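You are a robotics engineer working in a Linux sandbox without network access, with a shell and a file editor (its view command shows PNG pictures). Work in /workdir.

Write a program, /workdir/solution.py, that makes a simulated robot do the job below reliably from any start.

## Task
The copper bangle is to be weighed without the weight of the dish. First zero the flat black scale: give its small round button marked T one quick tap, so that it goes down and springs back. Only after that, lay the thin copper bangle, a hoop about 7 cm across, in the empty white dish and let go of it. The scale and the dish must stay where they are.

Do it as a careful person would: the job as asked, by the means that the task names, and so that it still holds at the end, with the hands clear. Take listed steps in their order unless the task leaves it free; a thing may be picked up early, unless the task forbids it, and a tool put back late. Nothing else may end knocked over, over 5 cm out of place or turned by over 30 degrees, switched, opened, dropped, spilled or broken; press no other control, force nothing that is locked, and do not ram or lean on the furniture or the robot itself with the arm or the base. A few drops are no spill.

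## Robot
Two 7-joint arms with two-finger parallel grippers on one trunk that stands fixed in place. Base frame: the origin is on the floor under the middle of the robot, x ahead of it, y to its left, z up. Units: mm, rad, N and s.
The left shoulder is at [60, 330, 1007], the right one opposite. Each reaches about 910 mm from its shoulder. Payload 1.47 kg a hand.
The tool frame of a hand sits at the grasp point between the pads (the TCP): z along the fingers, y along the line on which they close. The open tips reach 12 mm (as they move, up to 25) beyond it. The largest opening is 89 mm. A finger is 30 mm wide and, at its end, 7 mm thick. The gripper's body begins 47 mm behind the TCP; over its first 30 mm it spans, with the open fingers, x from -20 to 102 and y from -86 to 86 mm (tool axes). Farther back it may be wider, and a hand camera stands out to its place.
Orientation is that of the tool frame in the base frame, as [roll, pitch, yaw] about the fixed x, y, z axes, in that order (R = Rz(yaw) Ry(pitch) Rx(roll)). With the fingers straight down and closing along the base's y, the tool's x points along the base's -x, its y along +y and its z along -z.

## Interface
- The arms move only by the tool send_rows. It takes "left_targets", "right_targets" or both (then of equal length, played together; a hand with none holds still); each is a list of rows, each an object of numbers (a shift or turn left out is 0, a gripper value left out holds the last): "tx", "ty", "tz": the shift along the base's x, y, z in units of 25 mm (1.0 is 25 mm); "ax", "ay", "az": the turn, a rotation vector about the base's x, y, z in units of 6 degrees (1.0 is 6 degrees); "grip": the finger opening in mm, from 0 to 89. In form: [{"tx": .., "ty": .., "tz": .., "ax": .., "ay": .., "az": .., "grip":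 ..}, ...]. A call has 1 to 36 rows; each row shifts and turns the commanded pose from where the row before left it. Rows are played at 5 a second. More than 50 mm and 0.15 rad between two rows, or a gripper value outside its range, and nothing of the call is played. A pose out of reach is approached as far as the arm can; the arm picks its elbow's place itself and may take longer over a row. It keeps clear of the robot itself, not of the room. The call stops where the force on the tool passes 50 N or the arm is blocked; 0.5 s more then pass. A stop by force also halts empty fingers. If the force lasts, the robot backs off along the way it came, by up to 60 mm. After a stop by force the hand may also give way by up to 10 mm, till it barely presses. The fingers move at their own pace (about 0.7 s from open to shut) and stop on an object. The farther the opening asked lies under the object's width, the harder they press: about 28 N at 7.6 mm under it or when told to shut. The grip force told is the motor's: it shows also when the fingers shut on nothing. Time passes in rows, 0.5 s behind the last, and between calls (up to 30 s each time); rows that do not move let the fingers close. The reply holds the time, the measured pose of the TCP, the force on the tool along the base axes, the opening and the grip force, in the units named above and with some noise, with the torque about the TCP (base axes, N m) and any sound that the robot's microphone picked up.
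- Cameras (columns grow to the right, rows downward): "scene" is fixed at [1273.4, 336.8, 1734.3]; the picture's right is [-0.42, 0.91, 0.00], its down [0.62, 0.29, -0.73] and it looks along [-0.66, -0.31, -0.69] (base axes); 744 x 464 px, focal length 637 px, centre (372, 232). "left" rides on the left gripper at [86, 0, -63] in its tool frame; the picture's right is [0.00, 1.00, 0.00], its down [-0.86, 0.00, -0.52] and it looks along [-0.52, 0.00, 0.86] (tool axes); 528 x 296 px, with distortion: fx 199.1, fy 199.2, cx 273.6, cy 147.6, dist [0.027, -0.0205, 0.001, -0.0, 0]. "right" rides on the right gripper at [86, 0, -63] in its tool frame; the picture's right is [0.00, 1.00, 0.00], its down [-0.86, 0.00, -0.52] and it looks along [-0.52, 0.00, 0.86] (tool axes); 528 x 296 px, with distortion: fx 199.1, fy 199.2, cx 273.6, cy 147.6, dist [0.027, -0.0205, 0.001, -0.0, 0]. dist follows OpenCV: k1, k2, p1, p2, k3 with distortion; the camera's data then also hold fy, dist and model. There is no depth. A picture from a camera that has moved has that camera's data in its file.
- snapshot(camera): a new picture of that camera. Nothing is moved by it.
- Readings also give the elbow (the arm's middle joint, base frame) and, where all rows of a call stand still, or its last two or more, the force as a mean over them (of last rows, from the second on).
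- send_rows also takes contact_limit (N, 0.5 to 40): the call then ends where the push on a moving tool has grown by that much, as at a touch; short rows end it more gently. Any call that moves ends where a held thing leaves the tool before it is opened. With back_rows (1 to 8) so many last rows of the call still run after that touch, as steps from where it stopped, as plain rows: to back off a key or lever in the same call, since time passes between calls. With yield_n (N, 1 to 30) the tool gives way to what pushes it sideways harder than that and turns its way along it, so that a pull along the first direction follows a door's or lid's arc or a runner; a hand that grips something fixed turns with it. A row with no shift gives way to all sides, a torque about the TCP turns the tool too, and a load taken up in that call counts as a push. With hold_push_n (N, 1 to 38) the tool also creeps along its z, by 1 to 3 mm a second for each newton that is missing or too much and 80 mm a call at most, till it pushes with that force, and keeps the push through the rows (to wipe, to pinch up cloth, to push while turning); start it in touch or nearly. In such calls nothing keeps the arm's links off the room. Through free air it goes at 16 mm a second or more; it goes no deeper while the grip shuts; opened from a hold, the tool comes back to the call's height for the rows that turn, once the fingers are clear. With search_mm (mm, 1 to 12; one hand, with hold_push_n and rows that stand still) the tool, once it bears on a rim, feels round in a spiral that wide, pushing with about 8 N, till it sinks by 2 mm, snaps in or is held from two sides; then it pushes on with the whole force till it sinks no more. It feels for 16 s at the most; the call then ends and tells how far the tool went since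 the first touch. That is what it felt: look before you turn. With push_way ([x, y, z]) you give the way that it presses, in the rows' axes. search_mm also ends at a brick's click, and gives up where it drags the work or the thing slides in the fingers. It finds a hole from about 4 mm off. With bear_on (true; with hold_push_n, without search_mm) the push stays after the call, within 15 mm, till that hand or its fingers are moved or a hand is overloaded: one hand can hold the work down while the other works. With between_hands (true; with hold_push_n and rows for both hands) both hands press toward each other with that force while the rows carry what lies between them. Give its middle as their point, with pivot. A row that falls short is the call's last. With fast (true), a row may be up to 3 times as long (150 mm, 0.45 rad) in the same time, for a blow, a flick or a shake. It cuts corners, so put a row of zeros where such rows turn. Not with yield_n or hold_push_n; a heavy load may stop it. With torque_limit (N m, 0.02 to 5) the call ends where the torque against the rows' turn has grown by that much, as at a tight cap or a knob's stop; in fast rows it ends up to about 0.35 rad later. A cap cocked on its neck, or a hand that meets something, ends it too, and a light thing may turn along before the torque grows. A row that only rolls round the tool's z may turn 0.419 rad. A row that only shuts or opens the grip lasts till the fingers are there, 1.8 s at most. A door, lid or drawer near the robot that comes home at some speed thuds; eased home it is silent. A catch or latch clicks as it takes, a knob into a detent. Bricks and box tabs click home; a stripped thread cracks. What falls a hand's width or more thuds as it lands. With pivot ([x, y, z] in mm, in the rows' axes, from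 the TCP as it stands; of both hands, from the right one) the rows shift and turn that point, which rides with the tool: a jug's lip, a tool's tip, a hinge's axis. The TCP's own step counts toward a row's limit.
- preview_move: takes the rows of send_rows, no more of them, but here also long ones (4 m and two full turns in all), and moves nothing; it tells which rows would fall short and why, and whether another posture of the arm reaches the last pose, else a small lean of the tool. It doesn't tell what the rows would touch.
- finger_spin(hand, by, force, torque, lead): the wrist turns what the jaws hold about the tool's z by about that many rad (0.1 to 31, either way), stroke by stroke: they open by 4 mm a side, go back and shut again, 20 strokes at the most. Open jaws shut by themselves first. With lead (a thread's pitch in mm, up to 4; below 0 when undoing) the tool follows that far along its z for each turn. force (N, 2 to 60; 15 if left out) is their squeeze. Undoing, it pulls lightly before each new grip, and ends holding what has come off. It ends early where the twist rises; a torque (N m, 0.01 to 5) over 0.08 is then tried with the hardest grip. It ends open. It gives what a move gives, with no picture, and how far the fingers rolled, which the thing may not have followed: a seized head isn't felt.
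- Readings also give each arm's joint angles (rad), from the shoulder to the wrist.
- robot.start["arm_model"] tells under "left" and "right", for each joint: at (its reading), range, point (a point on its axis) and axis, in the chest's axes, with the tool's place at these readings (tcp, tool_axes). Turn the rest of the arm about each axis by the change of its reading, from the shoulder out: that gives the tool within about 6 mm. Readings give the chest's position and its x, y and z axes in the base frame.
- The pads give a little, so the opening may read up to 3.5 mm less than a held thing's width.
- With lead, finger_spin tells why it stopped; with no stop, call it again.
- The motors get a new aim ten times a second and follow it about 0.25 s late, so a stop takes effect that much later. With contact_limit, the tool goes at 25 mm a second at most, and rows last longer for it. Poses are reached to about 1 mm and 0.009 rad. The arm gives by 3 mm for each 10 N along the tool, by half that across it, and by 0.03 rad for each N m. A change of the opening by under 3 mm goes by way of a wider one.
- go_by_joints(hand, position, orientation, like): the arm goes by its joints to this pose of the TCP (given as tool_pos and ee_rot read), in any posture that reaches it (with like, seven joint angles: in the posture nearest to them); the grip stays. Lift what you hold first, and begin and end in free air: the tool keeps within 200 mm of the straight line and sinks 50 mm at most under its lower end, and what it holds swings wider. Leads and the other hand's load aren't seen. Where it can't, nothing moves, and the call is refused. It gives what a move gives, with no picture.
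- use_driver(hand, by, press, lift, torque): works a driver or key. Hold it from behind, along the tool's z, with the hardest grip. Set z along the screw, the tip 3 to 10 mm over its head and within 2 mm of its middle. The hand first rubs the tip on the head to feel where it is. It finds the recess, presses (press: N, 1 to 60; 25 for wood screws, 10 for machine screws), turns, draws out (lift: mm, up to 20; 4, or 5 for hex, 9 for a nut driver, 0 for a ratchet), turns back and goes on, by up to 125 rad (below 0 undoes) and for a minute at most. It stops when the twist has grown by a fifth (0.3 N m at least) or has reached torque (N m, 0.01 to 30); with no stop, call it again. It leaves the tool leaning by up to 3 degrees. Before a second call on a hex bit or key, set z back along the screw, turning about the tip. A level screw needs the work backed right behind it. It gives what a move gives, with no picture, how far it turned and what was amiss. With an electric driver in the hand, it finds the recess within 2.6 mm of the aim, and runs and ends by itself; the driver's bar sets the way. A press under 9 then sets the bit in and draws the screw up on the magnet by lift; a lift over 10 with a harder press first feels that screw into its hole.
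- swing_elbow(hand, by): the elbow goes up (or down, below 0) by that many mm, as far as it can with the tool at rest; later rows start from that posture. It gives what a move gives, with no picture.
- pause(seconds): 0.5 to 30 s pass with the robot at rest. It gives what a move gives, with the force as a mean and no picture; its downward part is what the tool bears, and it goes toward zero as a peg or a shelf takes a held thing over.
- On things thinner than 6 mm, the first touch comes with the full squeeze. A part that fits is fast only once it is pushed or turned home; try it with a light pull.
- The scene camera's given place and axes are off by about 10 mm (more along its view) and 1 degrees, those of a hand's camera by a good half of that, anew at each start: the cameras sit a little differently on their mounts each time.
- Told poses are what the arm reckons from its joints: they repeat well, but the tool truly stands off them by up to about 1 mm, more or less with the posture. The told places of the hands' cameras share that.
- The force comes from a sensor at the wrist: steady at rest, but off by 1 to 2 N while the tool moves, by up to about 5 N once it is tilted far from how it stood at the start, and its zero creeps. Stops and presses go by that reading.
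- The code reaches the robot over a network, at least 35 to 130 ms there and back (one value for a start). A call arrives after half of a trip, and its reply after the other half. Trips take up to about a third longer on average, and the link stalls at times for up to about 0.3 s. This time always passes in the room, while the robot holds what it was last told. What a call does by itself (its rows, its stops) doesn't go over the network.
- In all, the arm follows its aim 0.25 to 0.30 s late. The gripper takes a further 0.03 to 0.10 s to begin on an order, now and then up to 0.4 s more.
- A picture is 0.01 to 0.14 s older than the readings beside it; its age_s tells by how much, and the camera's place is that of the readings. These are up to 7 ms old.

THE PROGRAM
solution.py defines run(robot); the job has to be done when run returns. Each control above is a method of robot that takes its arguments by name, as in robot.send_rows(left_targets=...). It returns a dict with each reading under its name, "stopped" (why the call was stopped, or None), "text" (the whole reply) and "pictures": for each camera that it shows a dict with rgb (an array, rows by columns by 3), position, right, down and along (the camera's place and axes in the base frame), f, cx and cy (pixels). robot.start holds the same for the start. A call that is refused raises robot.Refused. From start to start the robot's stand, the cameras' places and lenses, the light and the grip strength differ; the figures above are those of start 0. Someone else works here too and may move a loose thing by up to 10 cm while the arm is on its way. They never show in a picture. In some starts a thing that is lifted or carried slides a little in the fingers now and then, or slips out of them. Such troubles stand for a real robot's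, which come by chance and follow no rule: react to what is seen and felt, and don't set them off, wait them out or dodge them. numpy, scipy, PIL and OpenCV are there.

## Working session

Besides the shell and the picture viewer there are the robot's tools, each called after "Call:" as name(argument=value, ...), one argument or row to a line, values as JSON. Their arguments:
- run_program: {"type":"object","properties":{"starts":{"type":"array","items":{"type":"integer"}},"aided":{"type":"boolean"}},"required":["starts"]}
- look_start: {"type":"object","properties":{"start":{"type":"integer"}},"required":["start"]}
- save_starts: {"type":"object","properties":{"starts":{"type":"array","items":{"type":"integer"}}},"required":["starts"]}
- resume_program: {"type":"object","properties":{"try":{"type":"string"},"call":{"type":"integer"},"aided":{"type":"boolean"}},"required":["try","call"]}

Start 0 reads:
t: 0.0
left_tool_pos: [441.0, 141.4, 1055.2]
left_ee_rot: [-3.14, -0.002, -3.135]
left_force: [0.0, 0.0, 0.0]
left_ft_torque: [0.0, 0.0, 0.0]
left_gripper_width: 88.8
left_grasp_force: 0.1
left_joint angles: [0.831, -0.194, -0.337, 1.981, -0.063, 1.346, -2.62]
left_elbow: [68.0, 348.1, 1304.1]
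right_tool_pos: [390.3, -249.4, 1049.7]
right_ee_rot: [-3.14, 0.003, -3.14]
right_force: [0.0, 0.0, 0.0]
right_ft_torque: [0.0, 0.0, 0.0]
right_gripper_width: 88.8
right_grasp_force: 0.1
right_joint angles: [1.297, -0.733, -0.754, 2.227, -0.48, 1.504, -2.423]
right_elbow: [49.0, -501.2, 1250.0]
chest position: [-0.1, 0.1, 1006.7]
chest axes: [[1.0, -0.0002, 0.0], [0.0002, 1.0, 0.0], [0.0, 0.0, 1.0]]
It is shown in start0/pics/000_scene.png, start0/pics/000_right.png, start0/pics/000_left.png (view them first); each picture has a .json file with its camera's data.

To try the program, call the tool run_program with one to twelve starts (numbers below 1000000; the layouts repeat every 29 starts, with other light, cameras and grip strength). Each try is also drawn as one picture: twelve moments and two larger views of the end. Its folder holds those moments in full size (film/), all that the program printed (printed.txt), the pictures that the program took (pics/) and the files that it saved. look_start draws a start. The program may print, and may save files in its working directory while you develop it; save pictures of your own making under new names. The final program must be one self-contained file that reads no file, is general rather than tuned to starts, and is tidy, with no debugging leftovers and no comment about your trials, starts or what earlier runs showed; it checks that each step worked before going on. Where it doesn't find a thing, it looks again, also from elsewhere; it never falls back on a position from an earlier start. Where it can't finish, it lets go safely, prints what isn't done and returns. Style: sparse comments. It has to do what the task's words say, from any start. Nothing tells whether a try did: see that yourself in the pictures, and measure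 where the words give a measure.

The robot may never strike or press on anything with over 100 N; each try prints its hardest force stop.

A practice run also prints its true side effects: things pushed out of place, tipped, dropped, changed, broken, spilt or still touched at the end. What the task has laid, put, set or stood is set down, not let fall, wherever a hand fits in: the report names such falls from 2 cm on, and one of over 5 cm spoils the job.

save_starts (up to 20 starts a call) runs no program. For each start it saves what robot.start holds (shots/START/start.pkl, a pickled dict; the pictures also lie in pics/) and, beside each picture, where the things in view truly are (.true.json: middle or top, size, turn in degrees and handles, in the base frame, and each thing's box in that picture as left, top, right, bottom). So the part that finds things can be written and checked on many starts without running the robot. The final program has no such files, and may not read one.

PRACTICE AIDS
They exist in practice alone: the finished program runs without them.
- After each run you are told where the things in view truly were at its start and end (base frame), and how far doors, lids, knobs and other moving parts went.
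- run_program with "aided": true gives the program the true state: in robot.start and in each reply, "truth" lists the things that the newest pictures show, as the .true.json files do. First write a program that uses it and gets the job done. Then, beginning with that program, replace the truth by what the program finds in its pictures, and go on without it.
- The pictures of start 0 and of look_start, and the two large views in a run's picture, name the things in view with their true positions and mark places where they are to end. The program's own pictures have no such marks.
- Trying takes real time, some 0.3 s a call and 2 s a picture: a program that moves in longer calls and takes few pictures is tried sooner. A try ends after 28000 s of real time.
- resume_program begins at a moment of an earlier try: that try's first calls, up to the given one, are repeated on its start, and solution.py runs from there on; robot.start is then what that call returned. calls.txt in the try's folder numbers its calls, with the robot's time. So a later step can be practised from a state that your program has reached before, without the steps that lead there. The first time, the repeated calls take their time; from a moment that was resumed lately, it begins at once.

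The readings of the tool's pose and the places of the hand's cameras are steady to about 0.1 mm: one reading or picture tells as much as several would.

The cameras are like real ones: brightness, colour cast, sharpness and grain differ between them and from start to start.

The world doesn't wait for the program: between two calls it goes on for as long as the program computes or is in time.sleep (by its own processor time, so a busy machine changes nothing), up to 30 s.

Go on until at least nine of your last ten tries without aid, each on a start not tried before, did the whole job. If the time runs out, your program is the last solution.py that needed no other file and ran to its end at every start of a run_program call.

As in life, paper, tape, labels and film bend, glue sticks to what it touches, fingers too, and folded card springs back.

```bash
cd /workdir; ls -laR . | head -50; cat start0/pics/*.json
```

```text
.:
total 16
drwxr-xr-x  4 agent agent 4096 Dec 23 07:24 .
drwxr-xr-x 22 root  root  4096 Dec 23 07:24 ..
drwxr-xr-x  2 agent agent 4096 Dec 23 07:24 pics
drwxr-xr-x  3 agent agent 4096 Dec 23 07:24 start0

./pics:
total 8
drwxr-xr-x 2 agent agent 4096 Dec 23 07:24 .
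drwxr-xr-x 4 agent agent 4096 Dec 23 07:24 ..

./start0:
total 12
drwxr-xr-x 3 agent agent 4096 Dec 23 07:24 .
drwxr-xr-x 4 agent agent 4096 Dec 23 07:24 ..
drwxr-xr-x 2 agent agent 4096 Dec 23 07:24 pics

./start0/pics:
total 1080
drwxr-xr-x 2 agent agent   4096 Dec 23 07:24 .
drwxr-xr-x 3 agent agent   4096 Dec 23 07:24 ..
-rw-r--r-- 1 agent agent    267 Jan  1  1970 000_left.json
-rw-r--r-- 1 agent agent 260166 Jan  1  1970 000_left.png
-rw-r--r-- 1 agent agent    270 Jan  1  1970 000_right.json
-rw-r--r-- 1 agent agent 233923 Jan  1  1970 000_right.png
-rw-r--r-- 1 agent agent    196 Jan  1  1970 000_scene.json
-rw-r--r-- 1 agent agent 584763 Jan  1  1970 000_scene.png
{"position": [354.3, 140.6, 1118.4], "right": [-0.0057, 1.0, -0.001], "down": [0.8564, 0.0055, 0.5163], "along": [0.5163, 0.0022, -0.8564], "f": 199.1, "cx": 273.6, "cy": 147.6, "fy": 199.2, "dist": [0.027, -0.0205, 0.001, -0.0, 0], "model": "radial", "age_s": 0.048}{"position": [304.4, -250.5, 1113.0], "right": [-0.0014, 1.0, -0.0019], "down": [0.8541, 0.0022, 0.5202], "along": [0.5202, -0.0009, -0.8541], "f": 199.1, "cx": 273.6, "cy": 147.6, "fy": 199.2, "dist": [0.027, -0.0205, 0.001, -0.0, 0], "model": "radial", "age_s": 0.043}{"position": [1273.4, 336.8, 1734.3], "right": [-0.4227, 0.9063, 0.0], "down": [0.622, 0.2901, -0.7273], "along": [-0.6591, -0.3074, -0.6863], "f": 637.4, "cx": 372.0, "cy": 232.0, "age_s": 0.033}
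```

View /workdir/start0/pics/000_scene.png

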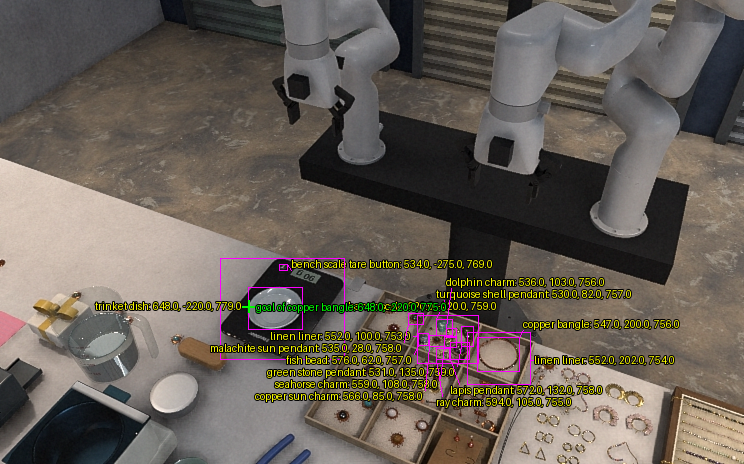

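View /workdir/start0/pics/000_right.png

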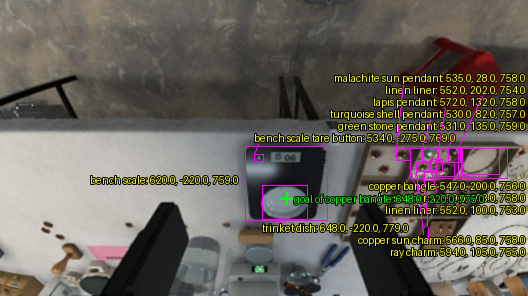

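View /workdir/start0/pics/000_left.png

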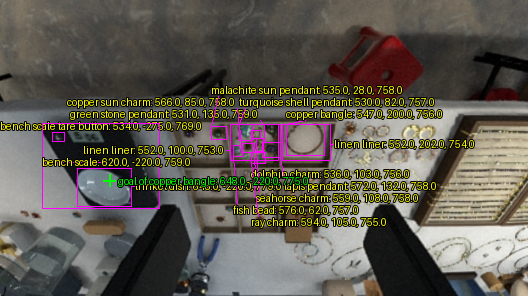

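Call:
save_starts(
  starts=[0,1,2,3,4,5,6,7,8,9,10,11,12,13,14,15,16,17,18,19],
)

```text
shots/0: start.pkl, pics/000_scene.true.json, pics/000_right.true.json, pics/000_left.true.json
shots/1: start.pkl, pics/000_scene.true.json, pics/000_right.true.json, pics/000_left.true.json
shots/2: start.pkl, pics/000_scene.true.json, pics/000_right.true.json, pics/000_left.true.json
shots/3: start.pkl, pics/000_scene.true.json, pics/000_right.true.json, pics/000_left.true.json
shots/4: start.pkl, pics/000_scene.true.json, pics/000_right.true.json, pics/000_left.true.json
shots/5: start.pkl, pics/000_scene.true.json, pics/000_right.true.json, pics/000_left.true.json
shots/6: start.pkl, pics/000_scene.true.json, pics/000_right.true.json, pics/000_left.true.json
shots/7: start.pkl, pics/000_scene.true.json, pics/000_right.true.json, pics/000_left.true.json
shots/8: start.pkl, pics/000_scene.true.json, pics/000_right.true.json, pics/000_left.true.json
shots/9: start.pkl, pics/000_scene.true.json, pics/000_right.true.json, pics/000_left.true.json
shots/10: start.pkl, pics/000_scene.true.json, pics/000_right.true.json, pics/000_left.true.json
shots/11: start.pkl, pics/000_scene.true.json, pics/000_right.true.json, pics/000_left.true.json
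shots/12: start.pkl, pics/000_scene.true.json, pics/000_right.true.json, pics/000_left.true.json
shots/13: start.pkl, pics/000_scene.true.json, pics/000_right.true.json, pics/000_left.true.json
shots/14: start.pkl, pics/000_scene.true.json, pics/000_right.true.json, pics/000_left.true.json
shots/15: start.pkl, pics/000_scene.true.json, pics/000_right.true.json, pics/000_left.true.json
shots/16: start.pkl, pics/000_scene.true.json, pics/000_right.true.json, pics/000_left.true.json
shots/17: start.pkl, pics/000_scene.true.json, pics/000_right.true.json, pics/000_left.true.json
shots/18: start.pkl, pics/000_scene.true.json, pics/000_right.true.json, pics/000_left.true.json
shots/19: start.pkl, pics/000_scene.true.json, pics/000_right.true.json, pics/000_left.true.json
```

```bash
cd /workdir; ls shots shots/0 shots/0/pics; cat shots/0/pics/*scene*.true.json; nproc; free -g; python3 -V; pip list 2>/dev/null
```

```text
shots:
0
1
10
11
12
13
14
15
16
17
18
19
2
3
4
5
6
7
8
9

shots/0:
pics
start.pkl

shots/0/pics:
000_left.json
000_left.png
000_left.true.json
000_right.json
000_right.png
000_right.true.json
000_scene.json
000_scene.png
000_scene.true.json
{"time_s": 0.0, "things": [{"name": "bench scale tare button", "centre": [534.0, -275.0, 769.0], "handles": [[534.0, -275.0, 771.0]], "moves": "slides", "axis": [0.0, 0.0, -1.0], "now": -0.0, "shut_open": [0.0, 2.0], "box": [279, 264, 287, 270]}, {"name": "copper bangle", "centre": [547.0, 200.0, 756.0], "size": [76.0, 76.0, 7.0], "yaw": -90.0, "tilt": 0, "foot_top_z": [753.0, 760.0], "box": [477, 337, 519, 371]}, {"name": "trinket dish", "top": [648.0, -220.0, 775.0], "size": [62.0, 62.0], "yaw": -90.0}, {"name": "bench scale", "centre": [620.0, -220.0, 759.0], "size": [170.0, 220.0, 18.0], "yaw": -90.0, "tilt": 0, "foot_top_z":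 [750.0, 768.0], "box": [220, 258, 344, 359]}, {"name": "trinket dish", "centre": [648.0, -220.0, 779.0], "size": [104.0, 101.0, 22.0], "yaw": -90.0, "tilt": 0, "foot_top_z": [768.0, 790.0], "box": [248, 287, 302, 329]}, {"name": "green stone pendant", "centre": [531.0, 135.0, 759.0], "size": [31.0, 45.0, 9.0], "yaw": -90.0, "tilt": 0, "foot_top_z": [754.0, 763.0], "box": [461, 326, 473, 346]}, {"name": "turquoise shell pendant", "centre": [530.0, 82.0, 757.0], "size": [27.0, 43.0, 7.0], "yaw": -90.0, "tilt": 0, "foot_top_z": [754.0, 761.0], "box": [436, 319, 452, 335]}, {"name": "dolphin charm", "centre": [536.0, 103.0, 756.0], "size": [19.0, 20.0, 3.0], "yaw": -90.0, "tilt": 0, "foot_top_z": [754.0, 757.0], "box": [446, 328, 456, 337]}, {"name": "seahorse charm", "centre": [559.0, 108.0, 758.0], "size": [19.0, 30.0, 7.0], "yaw": -90.0, "tilt": 0, "foot_top_z": [754.0, 761.0], "box": [444, 336, 456, 347]}, {"name": "linen liner", "centre": [552.0, 100.0, 753.0], "size": [88.0, 85.0, 1.0], "yaw": -90.0, "tilt": 0, "foot_top_z": [753.0, 754.0], "box": [417, 315, 478, 363]}, {"name": "lapis pendant", "centre": [572.0, 132.0, 758.0], "size": [36.0, 38.0, 9.0], "yaw": -90.0, "tilt": 0, "foot_top_z": [754.0, 763.0], "box": [450, 342, 469, 359]}, {"name": "linen liner", "centre": [552.0, 202.0, 754.0], "size": [88.0, 85.0, 1.0], "yaw": -90.0, "tilt": 0, "foot_top_z": [753.0, 754.0], "box": [467, 332, 530, 384]}, {"name": "copper sun charm", "centre": [566.0, 85.0, 758.0], "size": [27.0, 27.0, 7.0], "yaw": -90.0, "tilt": 0, "foot_top_z": [754.0, 761.0], "box": [429, 335, 444, 346]}, {"name": "malachite sun pendant", "centre": [535.0, 28.0, 758.0], "size": [30.0, 30.0, 8.0], "yaw": -90.0, "tilt": 0, "foot_top_z": [754.0, 762.0], "box": [408, 313, 423, 324]}, {"name": "fish bead",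 "centre": [576.0, 62.0, 757.0], "size": [19.0, 27.0, 7.0], "yaw": -90.0, "tilt": 0, "foot_top_z": [754.0, 761.0], "box": [418, 333, 428, 345]}, {"name": "ray charm", "centre": [594.0, 105.0, 755.0], "size": [29.0, 26.0, 3.0], "yaw": -90.0, "tilt": 0, "foot_top_z": [754.0, 757.0], "box": [436, 348, 449, 359]}]}2
               total        used        free      shared  buff/cache   available
Mem:               3           0           3           0           0           3
Swap:              0           0           0
Python 3.13.15
```

Call:
save_starts(
  starts=[20,21,22,23,24,25,26,27,28,29,30,31,32,33,34,35,36,37,38,39],
)

```text
shots/20: start.pkl, pics/000_scene.true.json, pics/000_right.true.json, pics/000_left.true.json
shots/21: start.pkl, pics/000_scene.true.json, pics/000_right.true.json, pics/000_left.true.json
shots/22: start.pkl, pics/000_scene.true.json, pics/000_right.true.json, pics/000_left.true.json
shots/23: start.pkl, pics/000_scene.true.json, pics/000_right.true.json, pics/000_left.true.json
shots/24: start.pkl, pics/000_scene.true.json, pics/000_right.true.json, pics/000_left.true.json
shots/25: start.pkl, pics/000_scene.true.json, pics/000_right.true.json, pics/000_left.true.json
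shots/26: start.pkl, pics/000_scene.true.json, pics/000_right.true.json, pics/000_left.true.json
shots/27: start.pkl, pics/000_scene.true.json, pics/000_right.true.json, pics/000_left.true.json
shots/28: start.pkl, pics/000_scene.true.json, pics/000_right.true.json, pics/000_left.true.json
shots/29: start.pkl, pics/000_scene.true.json, pics/000_right.true.json, pics/000_left.true.json
shots/30: start.pkl, pics/000_scene.true.json, pics/000_right.true.json, pics/000_left.true.json
shots/31: start.pkl, pics/000_scene.true.json, pics/000_right.true.json, pics/000_left.true.json
shots/32: start.pkl, pics/000_scene.true.json, pics/000_right.true.json, pics/000_left.true.json
shots/33: start.pkl, pics/000_scene.true.json, pics/000_right.true.json, pics/000_left.true.json
shots/34: start.pkl, pics/000_scene.true.json, pics/000_right.true.json, pics/000_left.true.json
shots/35: start.pkl, pics/000_scene.true.json, pics/000_right.true.json, pics/000_left.true.json
shots/36: start.pkl, pics/000_scene.true.json, pics/000_right.true.json, pics/000_left.true.json
shots/37: start.pkl, pics/000_scene.true.json, pics/000_right.true.json, pics/000_left.true.json
shots/38: start.pkl, pics/000_scene.true.json, pics/000_right.true.json, pics/000_left.true.json
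shots/39: start.pkl, pics/000_scene.true.json, pics/000_right.true.json, pics/000_left.true.json
```

```bash
cd /workdir; cat > tab.py <<'E'
import json,pickle,glob,sys
for s in range(40):
    try: d=pickle.load(open(f'shots/{s}/start.pkl','rb'))
    except Exception as e: print(s,e); continue
    T={}
    for c in ['scene','left','right']:
        for t in json.load(open(f'shots/{s}/pics/000_{c}.true.json'))['things']:
            if 'centre' in t: T.setdefault(t['name'],t)
    b=T.get('copper bangle');sc=T.get('bench scale');di=T.get('trinket dish');bu=T.get('bench scale tare button')
    print(s,'B',b and (b['centre'],b['size'],b['tilt']),'S',sc and (sc['centre'],sc['size'],sc['yaw']),'D',di and (di['centre'],di['size']),'T',bu and bu['handles'])
    if s==0: print({k:(v if k not in('pictures',) else list(v)) for k,v in d.items()})
    print('    ',[k for k in T if k not in ('copper bangle','bench scale','trinket dish','bench scale tare button')])
E
python3 tab.py; python3 -c "import cv2,scipy,numpy;print(cv2.__version__,scipy.__version__,numpy.__version__)"
```

```text
0 B ([547.0, 200.0, 756.0], [76.0, 76.0, 7.0], 0) S ([620.0, -220.0, 759.0], [170.0, 220.0, 18.0], -90.0) D ([648.0, -220.0, 779.0], [104.0, 101.0, 22.0]) T [[534.0, -275.0, 771.0]]
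{'stopped': None, 'text': 't: 0.0\nleft_tool_pos: [441.0, 141.4, 1055.2]\nleft_ee_rot: [-3.14, -0.002, -3.135]\nleft_force: [0.0, 0.0, 0.0]\nleft_ft_torque: [0.0, 0.0, 0.0]\nleft_gripper_width: 88.8\nleft_grasp_force: 0.1\nleft_joint angles: [0.831, -0.194, -0.337, 1.981, -0.063, 1.346, -2.62]\nleft_elbow: [68.0, 348.1, 1304.1]\nright_tool_pos: [390.3, -249.4, 1049.7]\nright_ee_rot: [-3.14, 0.003, -3.14]\nright_force: [0.0, 0.0, 0.0]\nright_ft_torque: [0.0, 0.0, 0.0]\nright_gripper_width: 88.8\nright_grasp_force: 0.1\nright_joint angles: [1.297, -0.733, -0.754, 2.227, -0.48, 1.504, -2.423]\nright_elbow: [49.0, -501.2, 1250.0]\nchest position: [-0.1, 0.1, 1006.7]\nchest axes: [[1.0, -0.0002, 0.0], [0.0002, 1.0, 0.0], [0.0, 0.0, 1.0]]', 't': 0.0, 'left_tool_pos': [441.0, 141.4, 1055.2], 'left_ee_rot': [-3.14, -0.002, -3.135], 'left_force': [0.0, 0.0, 0.0], 'left_ft_torque': [0.0, 0.0, 0.0], 'left_gripper_width': 88.8, 'left_grasp_force': 0.1, 'left_joint angles': [0.831, -0.194, -0.337, 1.981, -0.063, 1.346, -2.62], 'left_elbow': [68.0, 348.1, 1304.1], 'right_tool_pos': [390.3, -249.4, 1049.7], 'right_ee_rot': [-3.14, 0.003, -3.14], 'right_force': [0.0, 0.0, 0.0], 'right_ft_torque': [0.0, 0.0, 0.0], 'right_gripper_width': 88.8, 'right_grasp_force': 0.1, 'right_joint angles': [1.297, -0.733, -0.754, 2.227, -0.48, 1.504, -2.423], 'right_elbow': [49.0, -501.2, 1250.0], 'chest position': [-0.1, 0.1, 1006.7], 'chest axes': [[1.0, -0.0002, 0.0], [0.0002, 1.0, 0.0], [0.0, 0.0, 1.0]], 'pictures': ['scene', 'right', 'left'], 'arm_model': {'left': {'at': [0.83147, -0.19408, -0.3372, 1.98182, -0.06353, 1.34513, -2.62026], 'range': [[-3.05433, 3.05433], [-2.02458, 2.05949], [-3.05433, 3.05433], [-0.05236, 3.15905], [-3.05433, 3.05433], [-1.65806, 3.10669], [-3.05433, 3.05433]], 'point':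 [[60.0, 330.0, 0.0], [60.0, 330.0, 0.0], [21.9, 371.8, 287.5], [67.5, 347.5, 297.1], [375.6, 179.0, 295.3], [375.6, 179.0, 295.3], [441.5, 141.5, 198.2]], 'axis': [[0.0, 0.0, -1.0], [0.739, 0.6737, 0.0], [0.13, -0.1426, -0.9812], [0.4787, 0.8757, -0.0638], [-0.848, 0.4799, 0.2251], [0.4921, 0.8705, -0.002], [0.0022, 0.0011, 1.0]], 'slides': [False, False, False, False, False, False, False], 'tcp': [441.2, 141.3, 48.4], 'tool_axes': [[-1.0, -0.0068, 0.0022], [-0.0068, 1.0, -0.0011], [-0.0022, -0.0011, -1.0]]}, 'right': {'at': [1.29608, -0.73391, -0.75363, 2.22634, -0.48031, 1.5043, -2.42217], 'range': [[-3.05433, 3.05433], [-2.02458, 2.05949], [-3.05433, 3.05433], [-0.05236, 3.15905], [-3.05433, 3.05433], [-1.65806, 3.10669], [-3.05433, 3.05433]], 'point': [[60.0, -330.0, 0.0], [60.0, -330.0, 0.0], [6.8, -518.9, 217.6], [49.1, -501.3, 243.2], [332.6, -299.3, 289.4], [332.6, -299.3, 289.4], [389.9, -249.3, 192.5]], 'axis': [[0.0, 0.0, 1.0], [-0.9625, 0.2712, 0.0], [-0.1817, -0.6446, 0.7426], [-0.564, 0.6869, 0.4583], [0.7493, 0.659, -0.0656], [-0.6606, 0.7507, -0.0031], [0.0026, -0.0019, -1.0]], 'slides': [False, False, False, False, False, False, False], 'tcp': [390.3, -249.5, 42.7], 'tool_axes': [[-1.0, -0.0022, -0.0026], [-0.0022, 1.0, -0.0019], [0.0026, -0.0019, -1.0]]}}}
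     ['green stone pendant', 'turquoise shell pendant', 'dolphin charm', 'seahorse charm', 'linen liner', 'lapis pendant', 'copper sun charm', 'malachite sun pendant', 'fish bead', 'ray charm']
1 B ([597.0, 300.0, 756.0], [76.0, 76.0, 7.0], 0) S ([670.0, -120.0, 759.0], [170.0, 220.0, 18.0], -90.0) D ([698.0, -120.0, 779.0], [104.0, 101.0, 22.0]) T [[584.0, -175.0, 771.0]]
     ['drop charm', 'green stone pendant', 'turquoise shell pendant', 'dolphin charm', 'shell charm', 'linen liner', 'seahorse charm', 'malachite sun pendant', 'copper sun charm', 'lapis pendant', 'fish bead']
2 B ([547.0, 250.0, 756.0], [76.0, 76.0, 7.0], 0) S ([620.0, -170.0, 759.0], [170.0, 220.0, 18.0], -90.0) D ([648.0, -170.0, 779.0], [104.0, 101.0, 22.0]) T [[534.0, -225.0, 771.0]]
     ['turquoise shell pendant', 'drop charm', 'dolphin charm', 'malachite sun pendant', 'green stone pendant', 'shell charm', 'linen liner', 'seahorse charm', 'copper sun charm', 'fish bead', 'lapis sun pendant']
3 B ([597.0, 250.0, 756.0], [76.0, 76.0, 7.0], 0) S ([670.0, -170.0, 759.0], [170.0, 220.0, 18.0], -90.0) D ([698.0, -170.0, 779.0], [104.0, 101.0, 22.0]) T [[584.0, -225.0, 771.0]]
     ['green stone pendant', 'drop charm', 'dolphin charm', 'turquoise shell pendant', 'linen liner', 'seahorse charm', 'shell charm', 'lapis pendant', 'copper sun charm', 'malachite sun pendant']
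4 B ([547.0, 200.0, 756.0], [76.0, 76.0, 7.0], 0) S ([620.0, -220.0, 759.0], [170.0, 220.0, 18.0], -90.0) D ([648.0, -220.0, 779.0], [104.0, 101.0, 22.0]) T [[534.0, -275.0, 771.0]]
     ['green stone pendant', 'turquoise shell pendant', 'dolphin charm', 'malachite sun pendant', 'linen liner', 'seahorse charm', 'copper sun charm', 'lapis pendant', 'fish bead', 'lapis sun pendant']
5 B ([597.0, 300.0, 756.0], [76.0, 76.0, 7.0], 0) S ([670.0, -120.0, 759.0], [170.0, 220.0, 18.0], -90.0) D ([698.0, -120.0, 779.0], [104.0, 101.0, 22.0]) T [[584.0, -175.0, 771.0]]
     ['turquoise shell pendant', 'green stone pendant', 'dolphin charm', 'malachite sun pendant', 'shell charm', 'linen liner', 'seahorse charm', 'copper sun charm', 'lapis sun pendant', 'fish bead']
6 B ([547.0, 250.0, 756.0], [76.0, 76.0, 7.0], 0) S ([620.0, -170.0, 759.0], [170.0, 220.0, 18.0], -90.0) D ([648.0, -170.0, 779.0], [104.0, 101.0, 22.0]) T [[534.0, -225.0, 771.0]]
     ['green stone pendant', 'turquoise shell pendant', 'dolphin charm', 'seahorse charm', 'linen liner', 'lapis pendant', 'malachite sun pendant', 'copper sun charm', 'fish bead', 'ray charm']
7 B ([597.0, 250.0, 756.0], [76.0, 76.0, 7.0], 0) S ([670.0, -170.0, 759.0], [170.0, 220.0, 18.0], -90.0) D ([698.0, -170.0, 779.0], [104.0, 101.0, 22.0]) T [[584.0, -225.0, 771.0]]
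     ['turquoise shell pendant', 'drop charm', 'green stone pendant', 'dolphin charm', 'malachite sun pendant', 'shell charm', 'linen liner', 'seahorse charm', 'copper sun charm', 'lapis pendant', 'fish bead']
8 B ([547.0, 200.0, 756.0], [76.0, 76.0, 7.0], 0) S ([620.0, -220.0, 759.0], [170.0, 220.0, 18.0], -90.0) D ([648.0, -220.0, 779.0], [104.0, 101.0, 22.0]) T [[534.0, -275.0, 771.0]]
     ['green stone pendant', 'drop charm', 'turquoise shell pendant', 'dolphin charm', 'shell charm', 'seahorse charm', 'linen liner', 'lapis pendant', 'copper sun charm', 'malachite sun pendant']
9 B ([597.0, 300.0, 756.0], [76.0, 76.0, 7.0], 0) S ([670.0, -120.0, 759.0], [170.0, 220.0, 18.0], -90.0) D ([698.0, -120.0, 779.0], [104.0, 101.0, 22.0]) T [[584.0, -175.0, 771.0]]
     ['green stone pendant', 'turquoise shell pendant', 'dolphin charm', 'shell charm', 'seahorse charm', 'linen liner', 'lapis pendant', 'copper sun charm', 'malachite sun pendant', 'fish bead']
10 B ([547.0, 250.0, 756.0], [76.0, 76.0, 7.0], 0) S ([620.0, -170.0, 759.0], [170.0, 220.0, 18.0], -90.0) D ([648.0, -170.0, 779.0], [104.0, 101.0, 22.0]) T [[534.0, -225.0, 771.0]]
     ['turquoise shell pendant', 'drop charm', 'green stone pendant', 'dolphin charm', 'malachite sun pendant', 'shell charm', 'linen liner', 'seahorse charm', 'turquoise wrapped pendant', 'copper sun charm', 'fish bead']
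11 B ([597.0, 250.0, 756.0], [76.0, 76.0, 7.0], 0) S ([670.0, -170.0, 759.0], [170.0, 220.0, 18.0], -90.0) D ([698.0, -170.0, 779.0], [104.0, 101.0, 22.0]) T [[584.0, -225.0, 771.0]]
     ['turquoise shell pendant', 'malachite sun pendant', 'drop charm', 'dolphin charm', 'green stone pendant', 'lapis sun pendant', 'shell charm', 'linen liner', 'seahorse charm', 'copper sun charm']
12 B ([547.0, 200.0, 756.0], [76.0, 76.0, 7.0], 0) S ([620.0, -220.0, 759.0], [170.0, 220.0, 18.0], -90.0) D ([648.0, -220.0, 779.0], [104.0, 101.0, 22.0]) T [[534.0, -275.0, 771.0]]
     ['turquoise shell pendant', 'malachite sun pendant', 'dolphin charm', 'green stone pendant', 'shell charm', 'linen liner', 'seahorse charm', 'copper sun charm', 'fish bead', 'lapis sun pendant']
13 B ([597.0, 300.0, 756.0], [76.0, 76.0, 7.0], 0) S ([670.0, -120.0, 759.0], [170.0, 220.0, 18.0], -90.0) D ([698.0, -120.0, 779.0], [104.0, 101.0, 22.0]) T [[584.0, -175.0, 771.0]]
     ['turquoise shell pendant', 'malachite sun pendant', 'dolphin charm', 'green stone pendant', 'lapis sun pendant', 'linen liner', 'seahorse charm', 'copper sun charm', 'fish bead', 'garnet sun pendant']
14 B ([547.0, 250.0, 756.0], [76.0, 76.0, 7.0], 0) S ([620.0, -170.0, 759.0], [170.0, 220.0, 18.0], -90.0) D ([648.0, -170.0, 779.0], [104.0, 101.0, 22.0]) T [[534.0, -225.0, 771.0]]
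     ['turquoise shell pendant', 'drop charm', 'green stone pendant', 'dolphin charm', 'malachite sun pendant', 'shell charm', 'seahorse charm', 'linen liner', 'copper sun charm', 'fish bead', 'lapis pendant']
15 B ([597.0, 250.0, 756.0], [76.0, 76.0, 7.0], 0) S ([670.0, -170.0, 759.0], [170.0, 220.0, 18.0], -90.0) D ([698.0, -170.0, 779.0], [104.0, 101.0, 22.0]) T [[584.0, -225.0, 771.0]]
     ['turquoise shell pendant', 'malachite sun pendant', 'drop charm', 'lapis sun pendant', 'dolphin charm', 'green stone pendant', 'shell charm', 'linen liner', 'seahorse charm', 'copper sun charm']
16 B ([597.0, 300.0, 756.0], [76.0, 76.0, 7.0], 0) S ([670.0, -120.0, 759.0], [170.0, 220.0, 18.0], -90.0) D ([698.0, -120.0, 779.0], [104.0, 101.0, 22.0]) T [[584.0, -175.0, 771.0]]
     ['turquoise shell pendant', 'drop charm', 'green stone pendant', 'dolphin charm', 'malachite sun pendant', 'shell charm', 'linen liner', 'seahorse charm', 'copper sun charm', 'lapis sun pendant', 'lapis pendant']
17 B ([547.0, 250.0, 756.0], [76.0, 76.0, 7.0], 0) S ([620.0, -170.0, 759.0], [170.0, 220.0, 18.0], -90.0) D ([648.0, -170.0, 779.0], [104.0, 101.0, 22.0]) T [[534.0, -225.0, 771.0]]
     ['turquoise shell pendant', 'malachite sun pendant', 'dolphin charm', 'green stone pendant', 'shell charm', 'linen liner', 'seahorse charm', 'copper sun charm', 'lapis sun pendant', 'fish bead']
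18 B ([597.0, 250.0, 756.0], [76.0, 76.0, 7.0], 0) S ([670.0, -170.0, 759.0], [170.0, 220.0, 18.0], -90.0) D ([698.0, -170.0, 779.0], [104.0, 101.0, 22.0]) T [[584.0, -225.0, 771.0]]
     ['turquoise shell pendant', 'malachite sun pendant', 'dolphin charm', 'green stone pendant', 'shell charm', 'lapis sun pendant', 'linen liner', 'seahorse charm', 'copper sun charm', 'fish bead']
19 B ([547.0, 250.0, 756.0], [76.0, 76.0, 7.0], 0) S ([620.0, -170.0, 759.0], [170.0, 220.0, 18.0], -90.0) D ([648.0, -170.0, 779.0], [104.0, 101.0, 22.0]) T [[534.0, -225.0, 771.0]]
     ['green stone pendant', 'turquoise shell pendant', 'dolphin charm', 'seahorse charm', 'linen liner', 'malachite sun pendant', 'lapis pendant', 'copper sun charm', 'fish bead', 'enamel charm']
20 B ([597.0, 250.0, 756.0], [76.0, 76.0, 7.0], 0) S ([670.0, -170.0, 759.0], [170.0, 220.0, 18.0], -90.0) D ([698.0, -170.0, 779.0], [104.0, 101.0, 22.0]) T [[584.0, -225.0, 771.0]]
     ['turquoise shell pendant', 'drop charm', 'green stone pendant', 'malachite sun pendant', 'dolphin charm', 'shell charm', 'lapis sun pendant', 'linen liner', 'seahorse charm', 'copper sun charm']
21 B ([547.0, 250.0, 756.0], [76.0, 76.0, 7.0], 0) S ([620.0, -170.0, 759.0], [170.0, 220.0, 18.0], -90.0) D ([648.0, -170.0, 779.0], [104.0, 101.0, 22.0]) T [[534.0, -225.0, 771.0]]
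     ['wide plain copper ring', 'peridot copper ring', 'amethyst copper ring', 'smoky quartz sun charm', 'malachite copper ring', 'carnelian copper ring', 'jasper copper ring', 'lapis pendant', 'moonstone silver ring', 'linen liner', 'garnet sun charm']
22 B ([597.0, 250.0, 756.0], [76.0, 76.0, 7.0], 0) S ([670.0, -170.0, 759.0], [170.0, 220.0, 18.0], -90.0) D ([698.0, -170.0, 779.0], [104.0, 101.0, 22.0]) T [[584.0, -225.0, 771.0]]
     ['turquoise shell pendant', 'malachite sun pendant', 'drop charm', 'dolphin charm', 'green stone pendant', 'lapis sun pendant', 'shell charm', 'linen liner', 'seahorse charm', 'copper sun charm']
23 B ([547.0, 250.0, 756.0], [76.0, 76.0, 7.0], 0) S ([620.0, -170.0, 759.0], [170.0, 220.0, 18.0], -90.0) D ([648.0, -170.0, 779.0], [104.0, 101.0, 22.0]) T [[534.0, -225.0, 771.0]]
     ['turquoise shell pendant', 'malachite sun pendant', 'dolphin charm', 'green stone pendant', 'lapis sun pendant', 'linen liner', 'seahorse charm', 'copper sun charm', 'fish bead', 'garnet sun pendant']
24 B ([597.0, 250.0, 756.0], [76.0, 76.0, 7.0], 0) S ([670.0, -170.0, 759.0], [170.0, 220.0, 18.0], -90.0) D ([698.0, -170.0, 779.0], [104.0, 101.0, 22.0]) T [[584.0, -225.0, 771.0]]
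     ['green stone pendant', 'drop charm', 'turquoise shell pendant', 'dolphin charm', 'shell charm', 'linen liner', 'seahorse charm', 'malachite sun pendant', 'lapis pendant', 'copper sun charm']
25 B ([597.0, 250.0, 756.0], [76.0, 76.0, 7.0], 0) S ([670.0, -170.0, 759.0], [170.0, 220.0, 18.0], -90.0) D ([698.0, -170.0, 779.0], [104.0, 101.0, 22.0]) T [[584.0, -225.0, 771.0]]
     ['green stone pendant', 'drop charm', 'turquoise shell pendant', 'jewellery brush', 'dolphin charm', 'lapis sun pendant', 'turquoise wrapped pendant', 'shell charm', 'linen liner', 'seahorse charm', 'malachite sun pendant']
26 B ([597.0, 250.0, 756.0], [76.0, 76.0, 7.0], 0) S ([670.0, -170.0, 759.0], [170.0, 220.0, 18.0], -90.0) D ([698.0, -170.0, 779.0], [104.0, 101.0, 22.0]) T [[584.0, -225.0, 771.0]]
     ['green stone pendant', 'drop charm', 'turquoise shell pendant', 'dolphin charm', 'shell charm', 'linen liner', 'seahorse charm', 'malachite sun pendant', 'lapis pendant', 'copper sun charm']
27 B ([597.0, 250.0, 756.0], [76.0, 76.0, 7.0], 0) S ([670.0, -170.0, 759.0], [170.0, 220.0, 18.0], -90.0) D ([698.0, -170.0, 779.0], [104.0, 101.0, 22.0]) T [[584.0, -225.0, 771.0]]
     ['turquoise shell pendant', 'malachite sun pendant', 'dolphin charm', 'green stone pendant', 'lapis sun pendant', 'shell charm', 'linen liner', 'seahorse charm', 'copper sun charm', 'fish bead']
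28 B ([597.0, 250.0, 756.0], [76.0, 76.0, 7.0], 0) S ([670.0, -170.0, 759.0], [170.0, 220.0, 18.0], -90.0) D ([698.0, -170.0, 779.0], [104.0, 101.0, 22.0]) T [[584.0, -225.0, 771.0]]
     ['turquoise shell pendant', 'green stone pendant', 'dolphin charm', 'malachite sun pendant', 'linen liner', 'seahorse charm', 'copper sun charm', 'lapis sun pendant', 'fish bead', 'lapis pendant']
29 B ([547.0, 200.0, 756.0], [76.0, 76.0, 7.0], 0) S ([620.0, -220.0, 759.0], [170.0, 220.0, 18.0], -90.0) D ([648.0, -220.0, 779.0], [104.0, 101.0, 22.0]) T [[534.0, -275.0, 771.0]]
     ['green stone pendant', 'drop charm', 'turquoise shell pendant', 'dolphin charm', 'seahorse charm', 'shell charm', 'linen liner', 'lapis pendant', 'copper sun charm', 'malachite sun pendant']
30 B ([597.0, 300.0, 756.0], [76.0, 76.0, 7.0], 0) S ([670.0, -120.0, 759.0], [170.0, 220.0, 18.0], -90.0) D ([698.0, -120.0, 779.0], [104.0, 101.0, 22.0]) T [[584.0, -175.0, 771.0]]
     ['green stone pendant', 'turquoise shell pendant', 'dolphin charm', 'malachite sun pendant', 'linen liner', 'seahorse charm', 'copper sun charm', 'lapis pendant', 'fish bead', 'lapis sun pendant']
31 B ([547.0, 250.0, 756.0], [76.0, 76.0, 7.0], 0) S ([620.0, -170.0, 759.0], [170.0, 220.0, 18.0], -90.0) D ([648.0, -170.0, 779.0], [104.0, 101.0, 22.0]) T [[534.0, -225.0, 771.0]]
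     ['green stone pendant', 'turquoise shell pendant', 'dolphin charm', 'shell charm', 'seahorse charm', 'linen liner', 'malachite sun pendant', 'copper sun charm', 'lapis pendant', 'fish bead']
32 B ([597.0, 250.0, 756.0], [76.0, 76.0, 7.0], 0) S ([670.0, -170.0, 759.0], [170.0, 220.0, 18.0], -90.0) D ([698.0, -170.0, 779.0], [104.0, 101.0, 22.0]) T [[584.0, -225.0, 771.0]]
     ['turquoise shell pendant', 'drop charm', 'green stone pendant', 'dolphin charm', 'malachite sun pendant', 'shell charm', 'linen liner', 'seahorse charm', 'copper sun charm', 'lapis pendant', 'fish bead']
33 B ([547.0, 200.0, 756.0], [76.0, 76.0, 7.0], 0) S ([620.0, -220.0, 759.0], [170.0, 220.0, 18.0], -90.0) D ([648.0, -220.0, 779.0], [104.0, 101.0, 22.0]) T [[534.0, -275.0, 771.0]]
     ['green stone pendant', 'drop charm', 'turquoise shell pendant', 'dolphin charm', 'seahorse charm', 'shell charm', 'linen liner', 'lapis pendant', 'copper sun charm', 'malachite sun pendant']
34 B ([597.0, 300.0, 756.0], [76.0, 76.0, 7.0], 0) S ([670.0, -120.0, 759.0], [170.0, 220.0, 18.0], -90.0) D ([698.0, -120.0, 779.0], [104.0, 101.0, 22.0]) T [[584.0, -175.0, 771.0]]
     ['turquoise shell pendant', 'malachite sun pendant', 'dolphin charm', 'green stone pendant', 'shell charm', 'lapis sun pendant', 'linen liner', 'seahorse charm', 'copper sun charm', 'fish bead']
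35 B ([547.0, 250.0, 756.0], [76.0, 76.0, 7.0], 0) S ([620.0, -170.0, 759.0], [170.0, 220.0, 18.0], -90.0) D ([648.0, -170.0, 779.0], [104.0, 101.0, 22.0]) T [[534.0, -225.0, 771.0]]
     ['green stone pendant', 'turquoise shell pendant', 'dolphin charm', 'seahorse charm', 'linen liner', 'lapis pendant', 'malachite sun pendant', 'copper sun charm', 'fish bead', 'ray charm']
36 B ([597.0, 250.0, 756.0], [76.0, 76.0, 7.0], 0) S ([670.0, -170.0, 759.0], [170.0, 220.0, 18.0], -90.0) D ([698.0, -170.0, 779.0], [104.0, 101.0, 22.0]) T [[584.0, -225.0, 771.0]]
     ['green stone pendant', 'lapis pendant', 'seahorse charm', 'linen liner', 'wide plain copper ring', 'drop charm', 'dolphin charm', 'shell charm', 'ray charm', 'copper sun charm']
37 B ([547.0, 200.0, 756.0], [76.0, 76.0, 7.0], 0) S ([620.0, -220.0, 759.0], [170.0, 220.0, 18.0], -90.0) D ([648.0, -220.0, 779.0], [104.0, 101.0, 22.0]) T [[534.0, -275.0, 771.0]]
     ['turquoise shell pendant', 'green stone pendant', 'dolphin charm', 'malachite sun pendant', 'shell charm', 'linen liner', 'seahorse charm', 'copper sun charm', 'lapis pendant', 'fish bead', 'lapis sun pendant']
38 B ([597.0, 300.0, 756.0], [76.0, 76.0, 7.0], 0) S ([670.0, -120.0, 759.0], [170.0, 220.0, 18.0], -90.0) D ([698.0, -120.0, 779.0], [104.0, 101.0, 22.0]) T [[584.0, -175.0, 771.0]]
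     ['turquoise shell pendant', 'drop charm', 'green stone pendant', 'dolphin charm', 'malachite sun pendant', 'shell charm', 'linen liner', 'seahorse charm', 'copper sun charm', 'lapis pendant']
39 B ([547.0, 250.0, 756.0], [76.0, 76.0, 7.0], 0) S ([620.0, -170.0, 759.0], [170.0, 220.0, 18.0], -90.0) D ([648.0, -170.0, 779.0], [104.0, 101.0, 22.0]) T [[534.0, -225.0, 771.0]]
     ['turquoise shell pendant', 'drop charm', 'green stone pendant', 'dolphin charm', 'shell charm', 'seahorse charm', 'linen liner', 'malachite sun pendant', 'copper sun charm', 'lapis pendant', 'fish bead']
4.12.0 1.16.1 2.3.5
```

```bash
cd /workdir; cat > mont.py <<'E'
import pickle,numpy as np,cv2,sys
def load(s): return pickle.load(open(f'shots/{s}/start.pkl','rb'))
ims=[load(s)['pictures']['scene']['rgb'] for s in range(40)]
for k in range(0,36,9):
    rows=[np.hstack([cv2.putText(cv2.resize(ims[k+3*r+c],(620,387),interpolation=cv2.INTER_AREA),str(k+3*r+c),(5,25),0,0.8,(255,255,0),2) for c in range(3)]) for r in range(3)]
    cv2.imwrite(f'pics/m{k}.png',np.vstack(rows)[...,::-1])
for s in range(40):
    d=load(s); p=d['pictures']['scene']
    print(s,p['position'],p['along'],p['f'],p['rgb'].shape,d['left_tool_pos'],d['right_tool_pos'],d['chest position'], d['pictures']['left']['f'],d['pictures']['left']['rgb'].shape)
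print({k:v for k,v in d['pictures']['left'].items() if k!='rgb'})
E
python3 mont.py
```

```text
0 [1273.4  336.8 1734.3] [-0.6591 -0.3074 -0.6863] 637.4 (464, 744, 3) [441.0, 141.4, 1055.2] [390.3, -249.4, 1049.7] [-0.1, 0.1, 1006.7] 199.1 (296, 528, 3)
1 [ 957.2  662.7 1314.1] [-0.5107 -0.6821 -0.5234] 637.4 (464, 744, 3) [456.1, 211.8, 1029.3] [426.4, -180.3, 1022.6] [-0.0, -0.0, 1007.2] 199.1 (296, 528, 3)
2 [1040.6  552.3 1812.1] [-0.4758 -0.4471 -0.7574] 637.4 (464, 744, 3) [446.7, 121.1, 976.9] [548.3, -238.9, 983.0] [0.1, 0.0, 1007.1] 199.1 (296, 528, 3)
3 [ 895.9  553.6 1437.5] [-0.4494 -0.6027 -0.6593] 606.9 (464, 744, 3) [492.1, 206.8, 969.5] [426.0, -181.6, 1021.0] [0.1, 0.0, 1007.1] 199.1 (296, 528, 3)
4 [1227.3  305.7 1787.8] [-0.6248 -0.2817 -0.7282] 637.4 (464, 744, 3) [375.3, 114.1, 1071.3] [414.2, -281.2, 1076.3] [0.1, 0.1, 1007.2] 199.1 (296, 528, 3)
5 [1043.6 -118.1 1553.6] [-0.5557  0.1863 -0.8102] 515.4 (464, 744, 3) [427.2, 178.1, 1004.7] [426.7, -179.0, 1064.2] [-0.1, -0.1, 1007.0] 199.1 (296, 528, 3)
6 [ 909.  -480.1 1433.5] [-0.4754  0.5258 -0.7054] 473.9 (464, 744, 3) [430.0, 171.2, 1060.2] [459.8, -244.8, 990.5] [-0.0, 0.3, 1006.8] 199.1 (296, 528, 3)
7 [1122.   147.7 1490.3] [-0.6964 -0.1764 -0.6957] 637.4 (464, 744, 3) [438.6, 148.6, 1015.8] [464.5, -269.1, 992.3] [-0.0, 0.1, 1006.9] 199.1 (296, 528, 3)
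8 [1085.3  348.6 1374.7] [-0.6982 -0.434  -0.5693] 637.4 (464, 744, 3) [444.9, 127.2, 1055.9] [404.0, -224.7, 1036.3] [-0.0, 0.1, 1006.8] 199.1 (296, 528, 3)
9 [1213.4  497.8 1780. ] [-0.5743 -0.3745 -0.7279] 637.4 (464, 744, 3) [479.6, 233.9, 1008.1] [409.3, -214.7, 1051.2] [-0.0, -0.0, 1006.9] 199.1 (296, 528, 3)
10 [ 927.4  556.5 1315.8] [-0.5566 -0.6315 -0.5398] 634.6 (464, 744, 3) [442.0, 136.4, 1019.9] [584.7, -314.6, 975.0] [-0.1, 0.1, 1006.9] 199.1 (296, 528, 3)
11 [1027.5  483.3 1401.7] [-0.5875 -0.5332 -0.6087] 637.4 (464, 744, 3) [451.2, 103.3, 981.6] [429.3, -173.4, 1045.9] [0.1, 0.1, 1007.0] 199.1 (296, 528, 3)
12 [1270.8  429.1 1672.1] [-0.6602 -0.3843 -0.6454] 637.4 (464, 744, 3) [458.1, 66.9, 1031.8] [463.0, -324.6, 1016.7] [0.0, 0.0, 1007.0] 199.1 (296, 528, 3)
13 [1216.5  819.  1524.7] [-0.5668 -0.627  -0.5344] 637.4 (464, 744, 3) [438.4, 148.1, 1017.4] [440.7, -141.9, 1048.1] [-0.1, 0.0, 1007.0] 199.1 (296, 528, 3)
14 [ 916.3  361.9 1540.4] [-0.5269 -0.3982 -0.7509] 622.3 (464, 744, 3) [442.3, 135.8, 1055.0] [489.2, -241.1, 1002.9] [-0.0, 0.0, 1006.9] 199.1 (296, 528, 3)
15 [ 683.4  680.1 1382.9] [-0.2261 -0.757  -0.613 ] 559.1 (464, 744, 3) [377.8, 101.2, 1071.1] [427.7, -178.5, 1040.0] [-0.1, -0.1, 1007.1] 199.1 (296, 528, 3)
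16 [ 906.5  439.3 1560.8] [-0.4592 -0.4377 -0.773 ] 593.6 (464, 744, 3) [422.7, 188.5, 1058.3] [436.9, -153.1, 1022.9] [0.0, 0.1, 1007.0] 199.1 (296, 528, 3)
17 [1460.5  220.7 1553.5] [-0.8118 -0.19   -0.5521] 637.4 (464, 744, 3) [449.9, 108.0, 986.7] [496.4, -270.1, 1003.8] [-0.0, 0.0, 1007.1] 199.1 (296, 528, 3)
18 [1128.  -211.3 1462.4] [-0.6481  0.2461 -0.7207] 523.6 (464, 744, 3) [449.9, 108.9, 1030.2] [422.7, -190.1, 1050.1] [0.0, 0.0, 1006.9] 199.1 (296, 528, 3)
19 [ 996.  -448.9 1384.9] [-0.5867  0.4746 -0.6562] 496.0 (464, 744, 3) [430.9, 168.2, 1074.2] [403.2, -227.2, 1053.9] [0.0, -0.0, 1007.0] 199.1 (296, 528, 3)
20 [ 920.1  315.1 1591.5] [-0.4748 -0.3437 -0.8102] 635.2 (464, 744, 3) [373.1, 118.8, 1075.2] [414.2, -206.0, 1042.4] [-0.0, -0.1, 1007.0] 199.1 (296, 528, 3)
21 [1109.3 -274.4 1394. ] [-0.687   0.315  -0.6548] 529.5 (464, 744, 3) [615.8, 224.4, 974.5] [423.9, -185.6, 1057.1] [0.1, 0.1, 1006.9] 199.1 (296, 528, 3)
22 [ 696.3  492.8 1571.9] [-0.2309 -0.5349 -0.8128] 549.9 (464, 744, 3) [451.1, 103.8, 1020.3] [506.3, -249.4, 980.3] [-0.2, 0.1, 1007.1] 199.1 (296, 528, 3)
23 [1131.8 -464.  1784.4] [-0.5281  0.3568 -0.7706] 637.4 (464, 744, 3) [377.4, 104.7, 1076.9] [389.5, -250.2, 1077.3] [0.1, 0.1, 1006.9] 199.1 (296, 528, 3)
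24 [ 999.9  441.8 1445.3] [-0.5657 -0.4922 -0.6616] 630.2 (464, 744, 3) [424.0, 185.1, 1050.8] [438.3, -273.8, 1007.6] [-0.2, 0.0, 1006.9] 199.1 (296, 528, 3)
25 [1009.8  427.9 1465.3] [-0.5693 -0.4719 -0.6733] 637.3 (464, 744, 3) [430.0, 171.6, 1068.7] [573.9, -239.8, 996.8] [0.1, 0.0, 1006.9] 199.1 (296, 528, 3)
26 [ 953.   413.5 1517.6] [-0.5112 -0.4547 -0.7293] 616.6 (464, 744, 3) [431.7, 166.3, 1075.0] [448.7, -252.6, 1011.8] [0.0, 0.0, 1006.9] 199.1 (296, 528, 3)
27 [1167.2 -289.9 1373.5] [-0.6998  0.3277 -0.6348] 534.7 (464, 744, 3) [451.6, 104.0, 984.6] [425.6, -182.4, 1071.1] [-0.0, 0.1, 1006.8] 199.1 (296, 528, 3)
28 [ 991.3 -339.4 1517.4] [-0.489   0.3303 -0.8073] 530.6 (464, 744, 3) [443.9, 131.1, 1015.3] [406.7, -221.4, 1069.9] [-0.1, -0.0, 1007.0] 199.1 (296, 528, 3)
29 [1159.1  -51.6 1421.4] [-7.580e-01 -6.000e-04 -6.522e-01] 637.4 (464, 744, 3) [437.8, 150.0, 1029.3] [551.6, -313.3, 1019.5] [-0.1, 0.0, 1007.1] 199.1 (296, 528, 3)
30 [1426.3 -443.3 1513.3] [-0.7326  0.3934 -0.5554] 637.4 (464, 744, 3) [410.3, 214.5, 1074.8] [433.3, -162.3, 1028.7] [0.0, 0.1, 1007.1] 199.1 (296, 528, 3)
31 [ 978.1 -179.1 1553.7] [-0.5129  0.1705 -0.8414] 579.1 (464, 744, 3) [433.9, 161.2, 1007.1] [440.0, -283.0, 1013.0] [0.0, 0.1, 1007.1] 199.1 (296, 528, 3)
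32 [1231.7  -27.6 1383.4] [-0.7836  0.0409 -0.6199] 637.4 (464, 744, 3) [437.9, 149.1, 1009.5] [405.5, -221.7, 1052.4] [0.2, -0.1, 1006.9] 199.1 (296, 528, 3)
33 [ 862.5  453.8 1489.4] [-0.4703 -0.5376 -0.6999] 613.1 (464, 744, 3) [438.6, 148.3, 1031.5] [408.0, -218.3, 1073.9] [-0.1, 0.2, 1006.9] 199.1 (296, 528, 3)
34 [1037.9 -315.2 1462.9] [-0.553   0.3591 -0.7518] 533.2 (464, 744, 3) [465.4, 156.9, 970.8] [413.4, -206.9, 1018.9] [0.2, 0.1, 1006.8] 199.1 (296, 528, 3)
35 [ 802.5 -482.2 1499.6] [-0.3997  0.4987 -0.7691] 450.8 (464, 744, 3) [430.4, 170.3, 1041.1] [416.8, -201.4, 1045.8] [0.1, -0.1, 1006.9] 199.1 (296, 528, 3)
36 [1044.8  496.1 1370.7] [-0.6134 -0.5567 -0.5602] 621.5 (464, 744, 3) [600.8, 213.1, 972.0] [410.0, -215.7, 1077.0] [-0.2, 0.0, 1007.0] 199.1 (296, 528, 3)
37 [ 903.5  339.3 1544.9] [-0.5221 -0.4222 -0.741 ] 596.1 (464, 744, 3) [379.2, 99.9, 1073.8] [370.2, -277.6, 1077.1] [0.0, 0.0, 1006.9] 199.1 (296, 528, 3)
38 [ 996.8  489.5 1466.9] [-0.5507 -0.493  -0.6735] 623.9 (464, 744, 3) [413.5, 208.2, 1057.5] [437.4, -151.5, 1064.4] [0.1, -0.1, 1007.1] 199.1 (296, 528, 3)
39 [ 851.5  567.1 1370.6] [-0.4738 -0.6375 -0.6076] 599.6 (464, 744, 3) [437.3, 152.6, 1032.2] [555.4, -322.5, 1011.1] [-0.1, 0.2, 1006.9] 199.1 (296, 528, 3)
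{'position': array([ 350. ,  152.1, 1095.4]), 'right': array([ 9.0e-04,  1.0e+00, -1.2e-03]), 'down': array([ 8.563e-01, -2.000e-04,  5.165e-01]), 'along': array([ 0.5165, -0.0015, -0.8563]), 'f': 199.1, 'cx': 273.6, 'cy': 147.6, 'fy': 199.2, 'dist': array([ 0.027 , -0.0205,  0.001 , -0.    ,  0.    ]), 'model': 'radial', 'age_s': 0.04}
```

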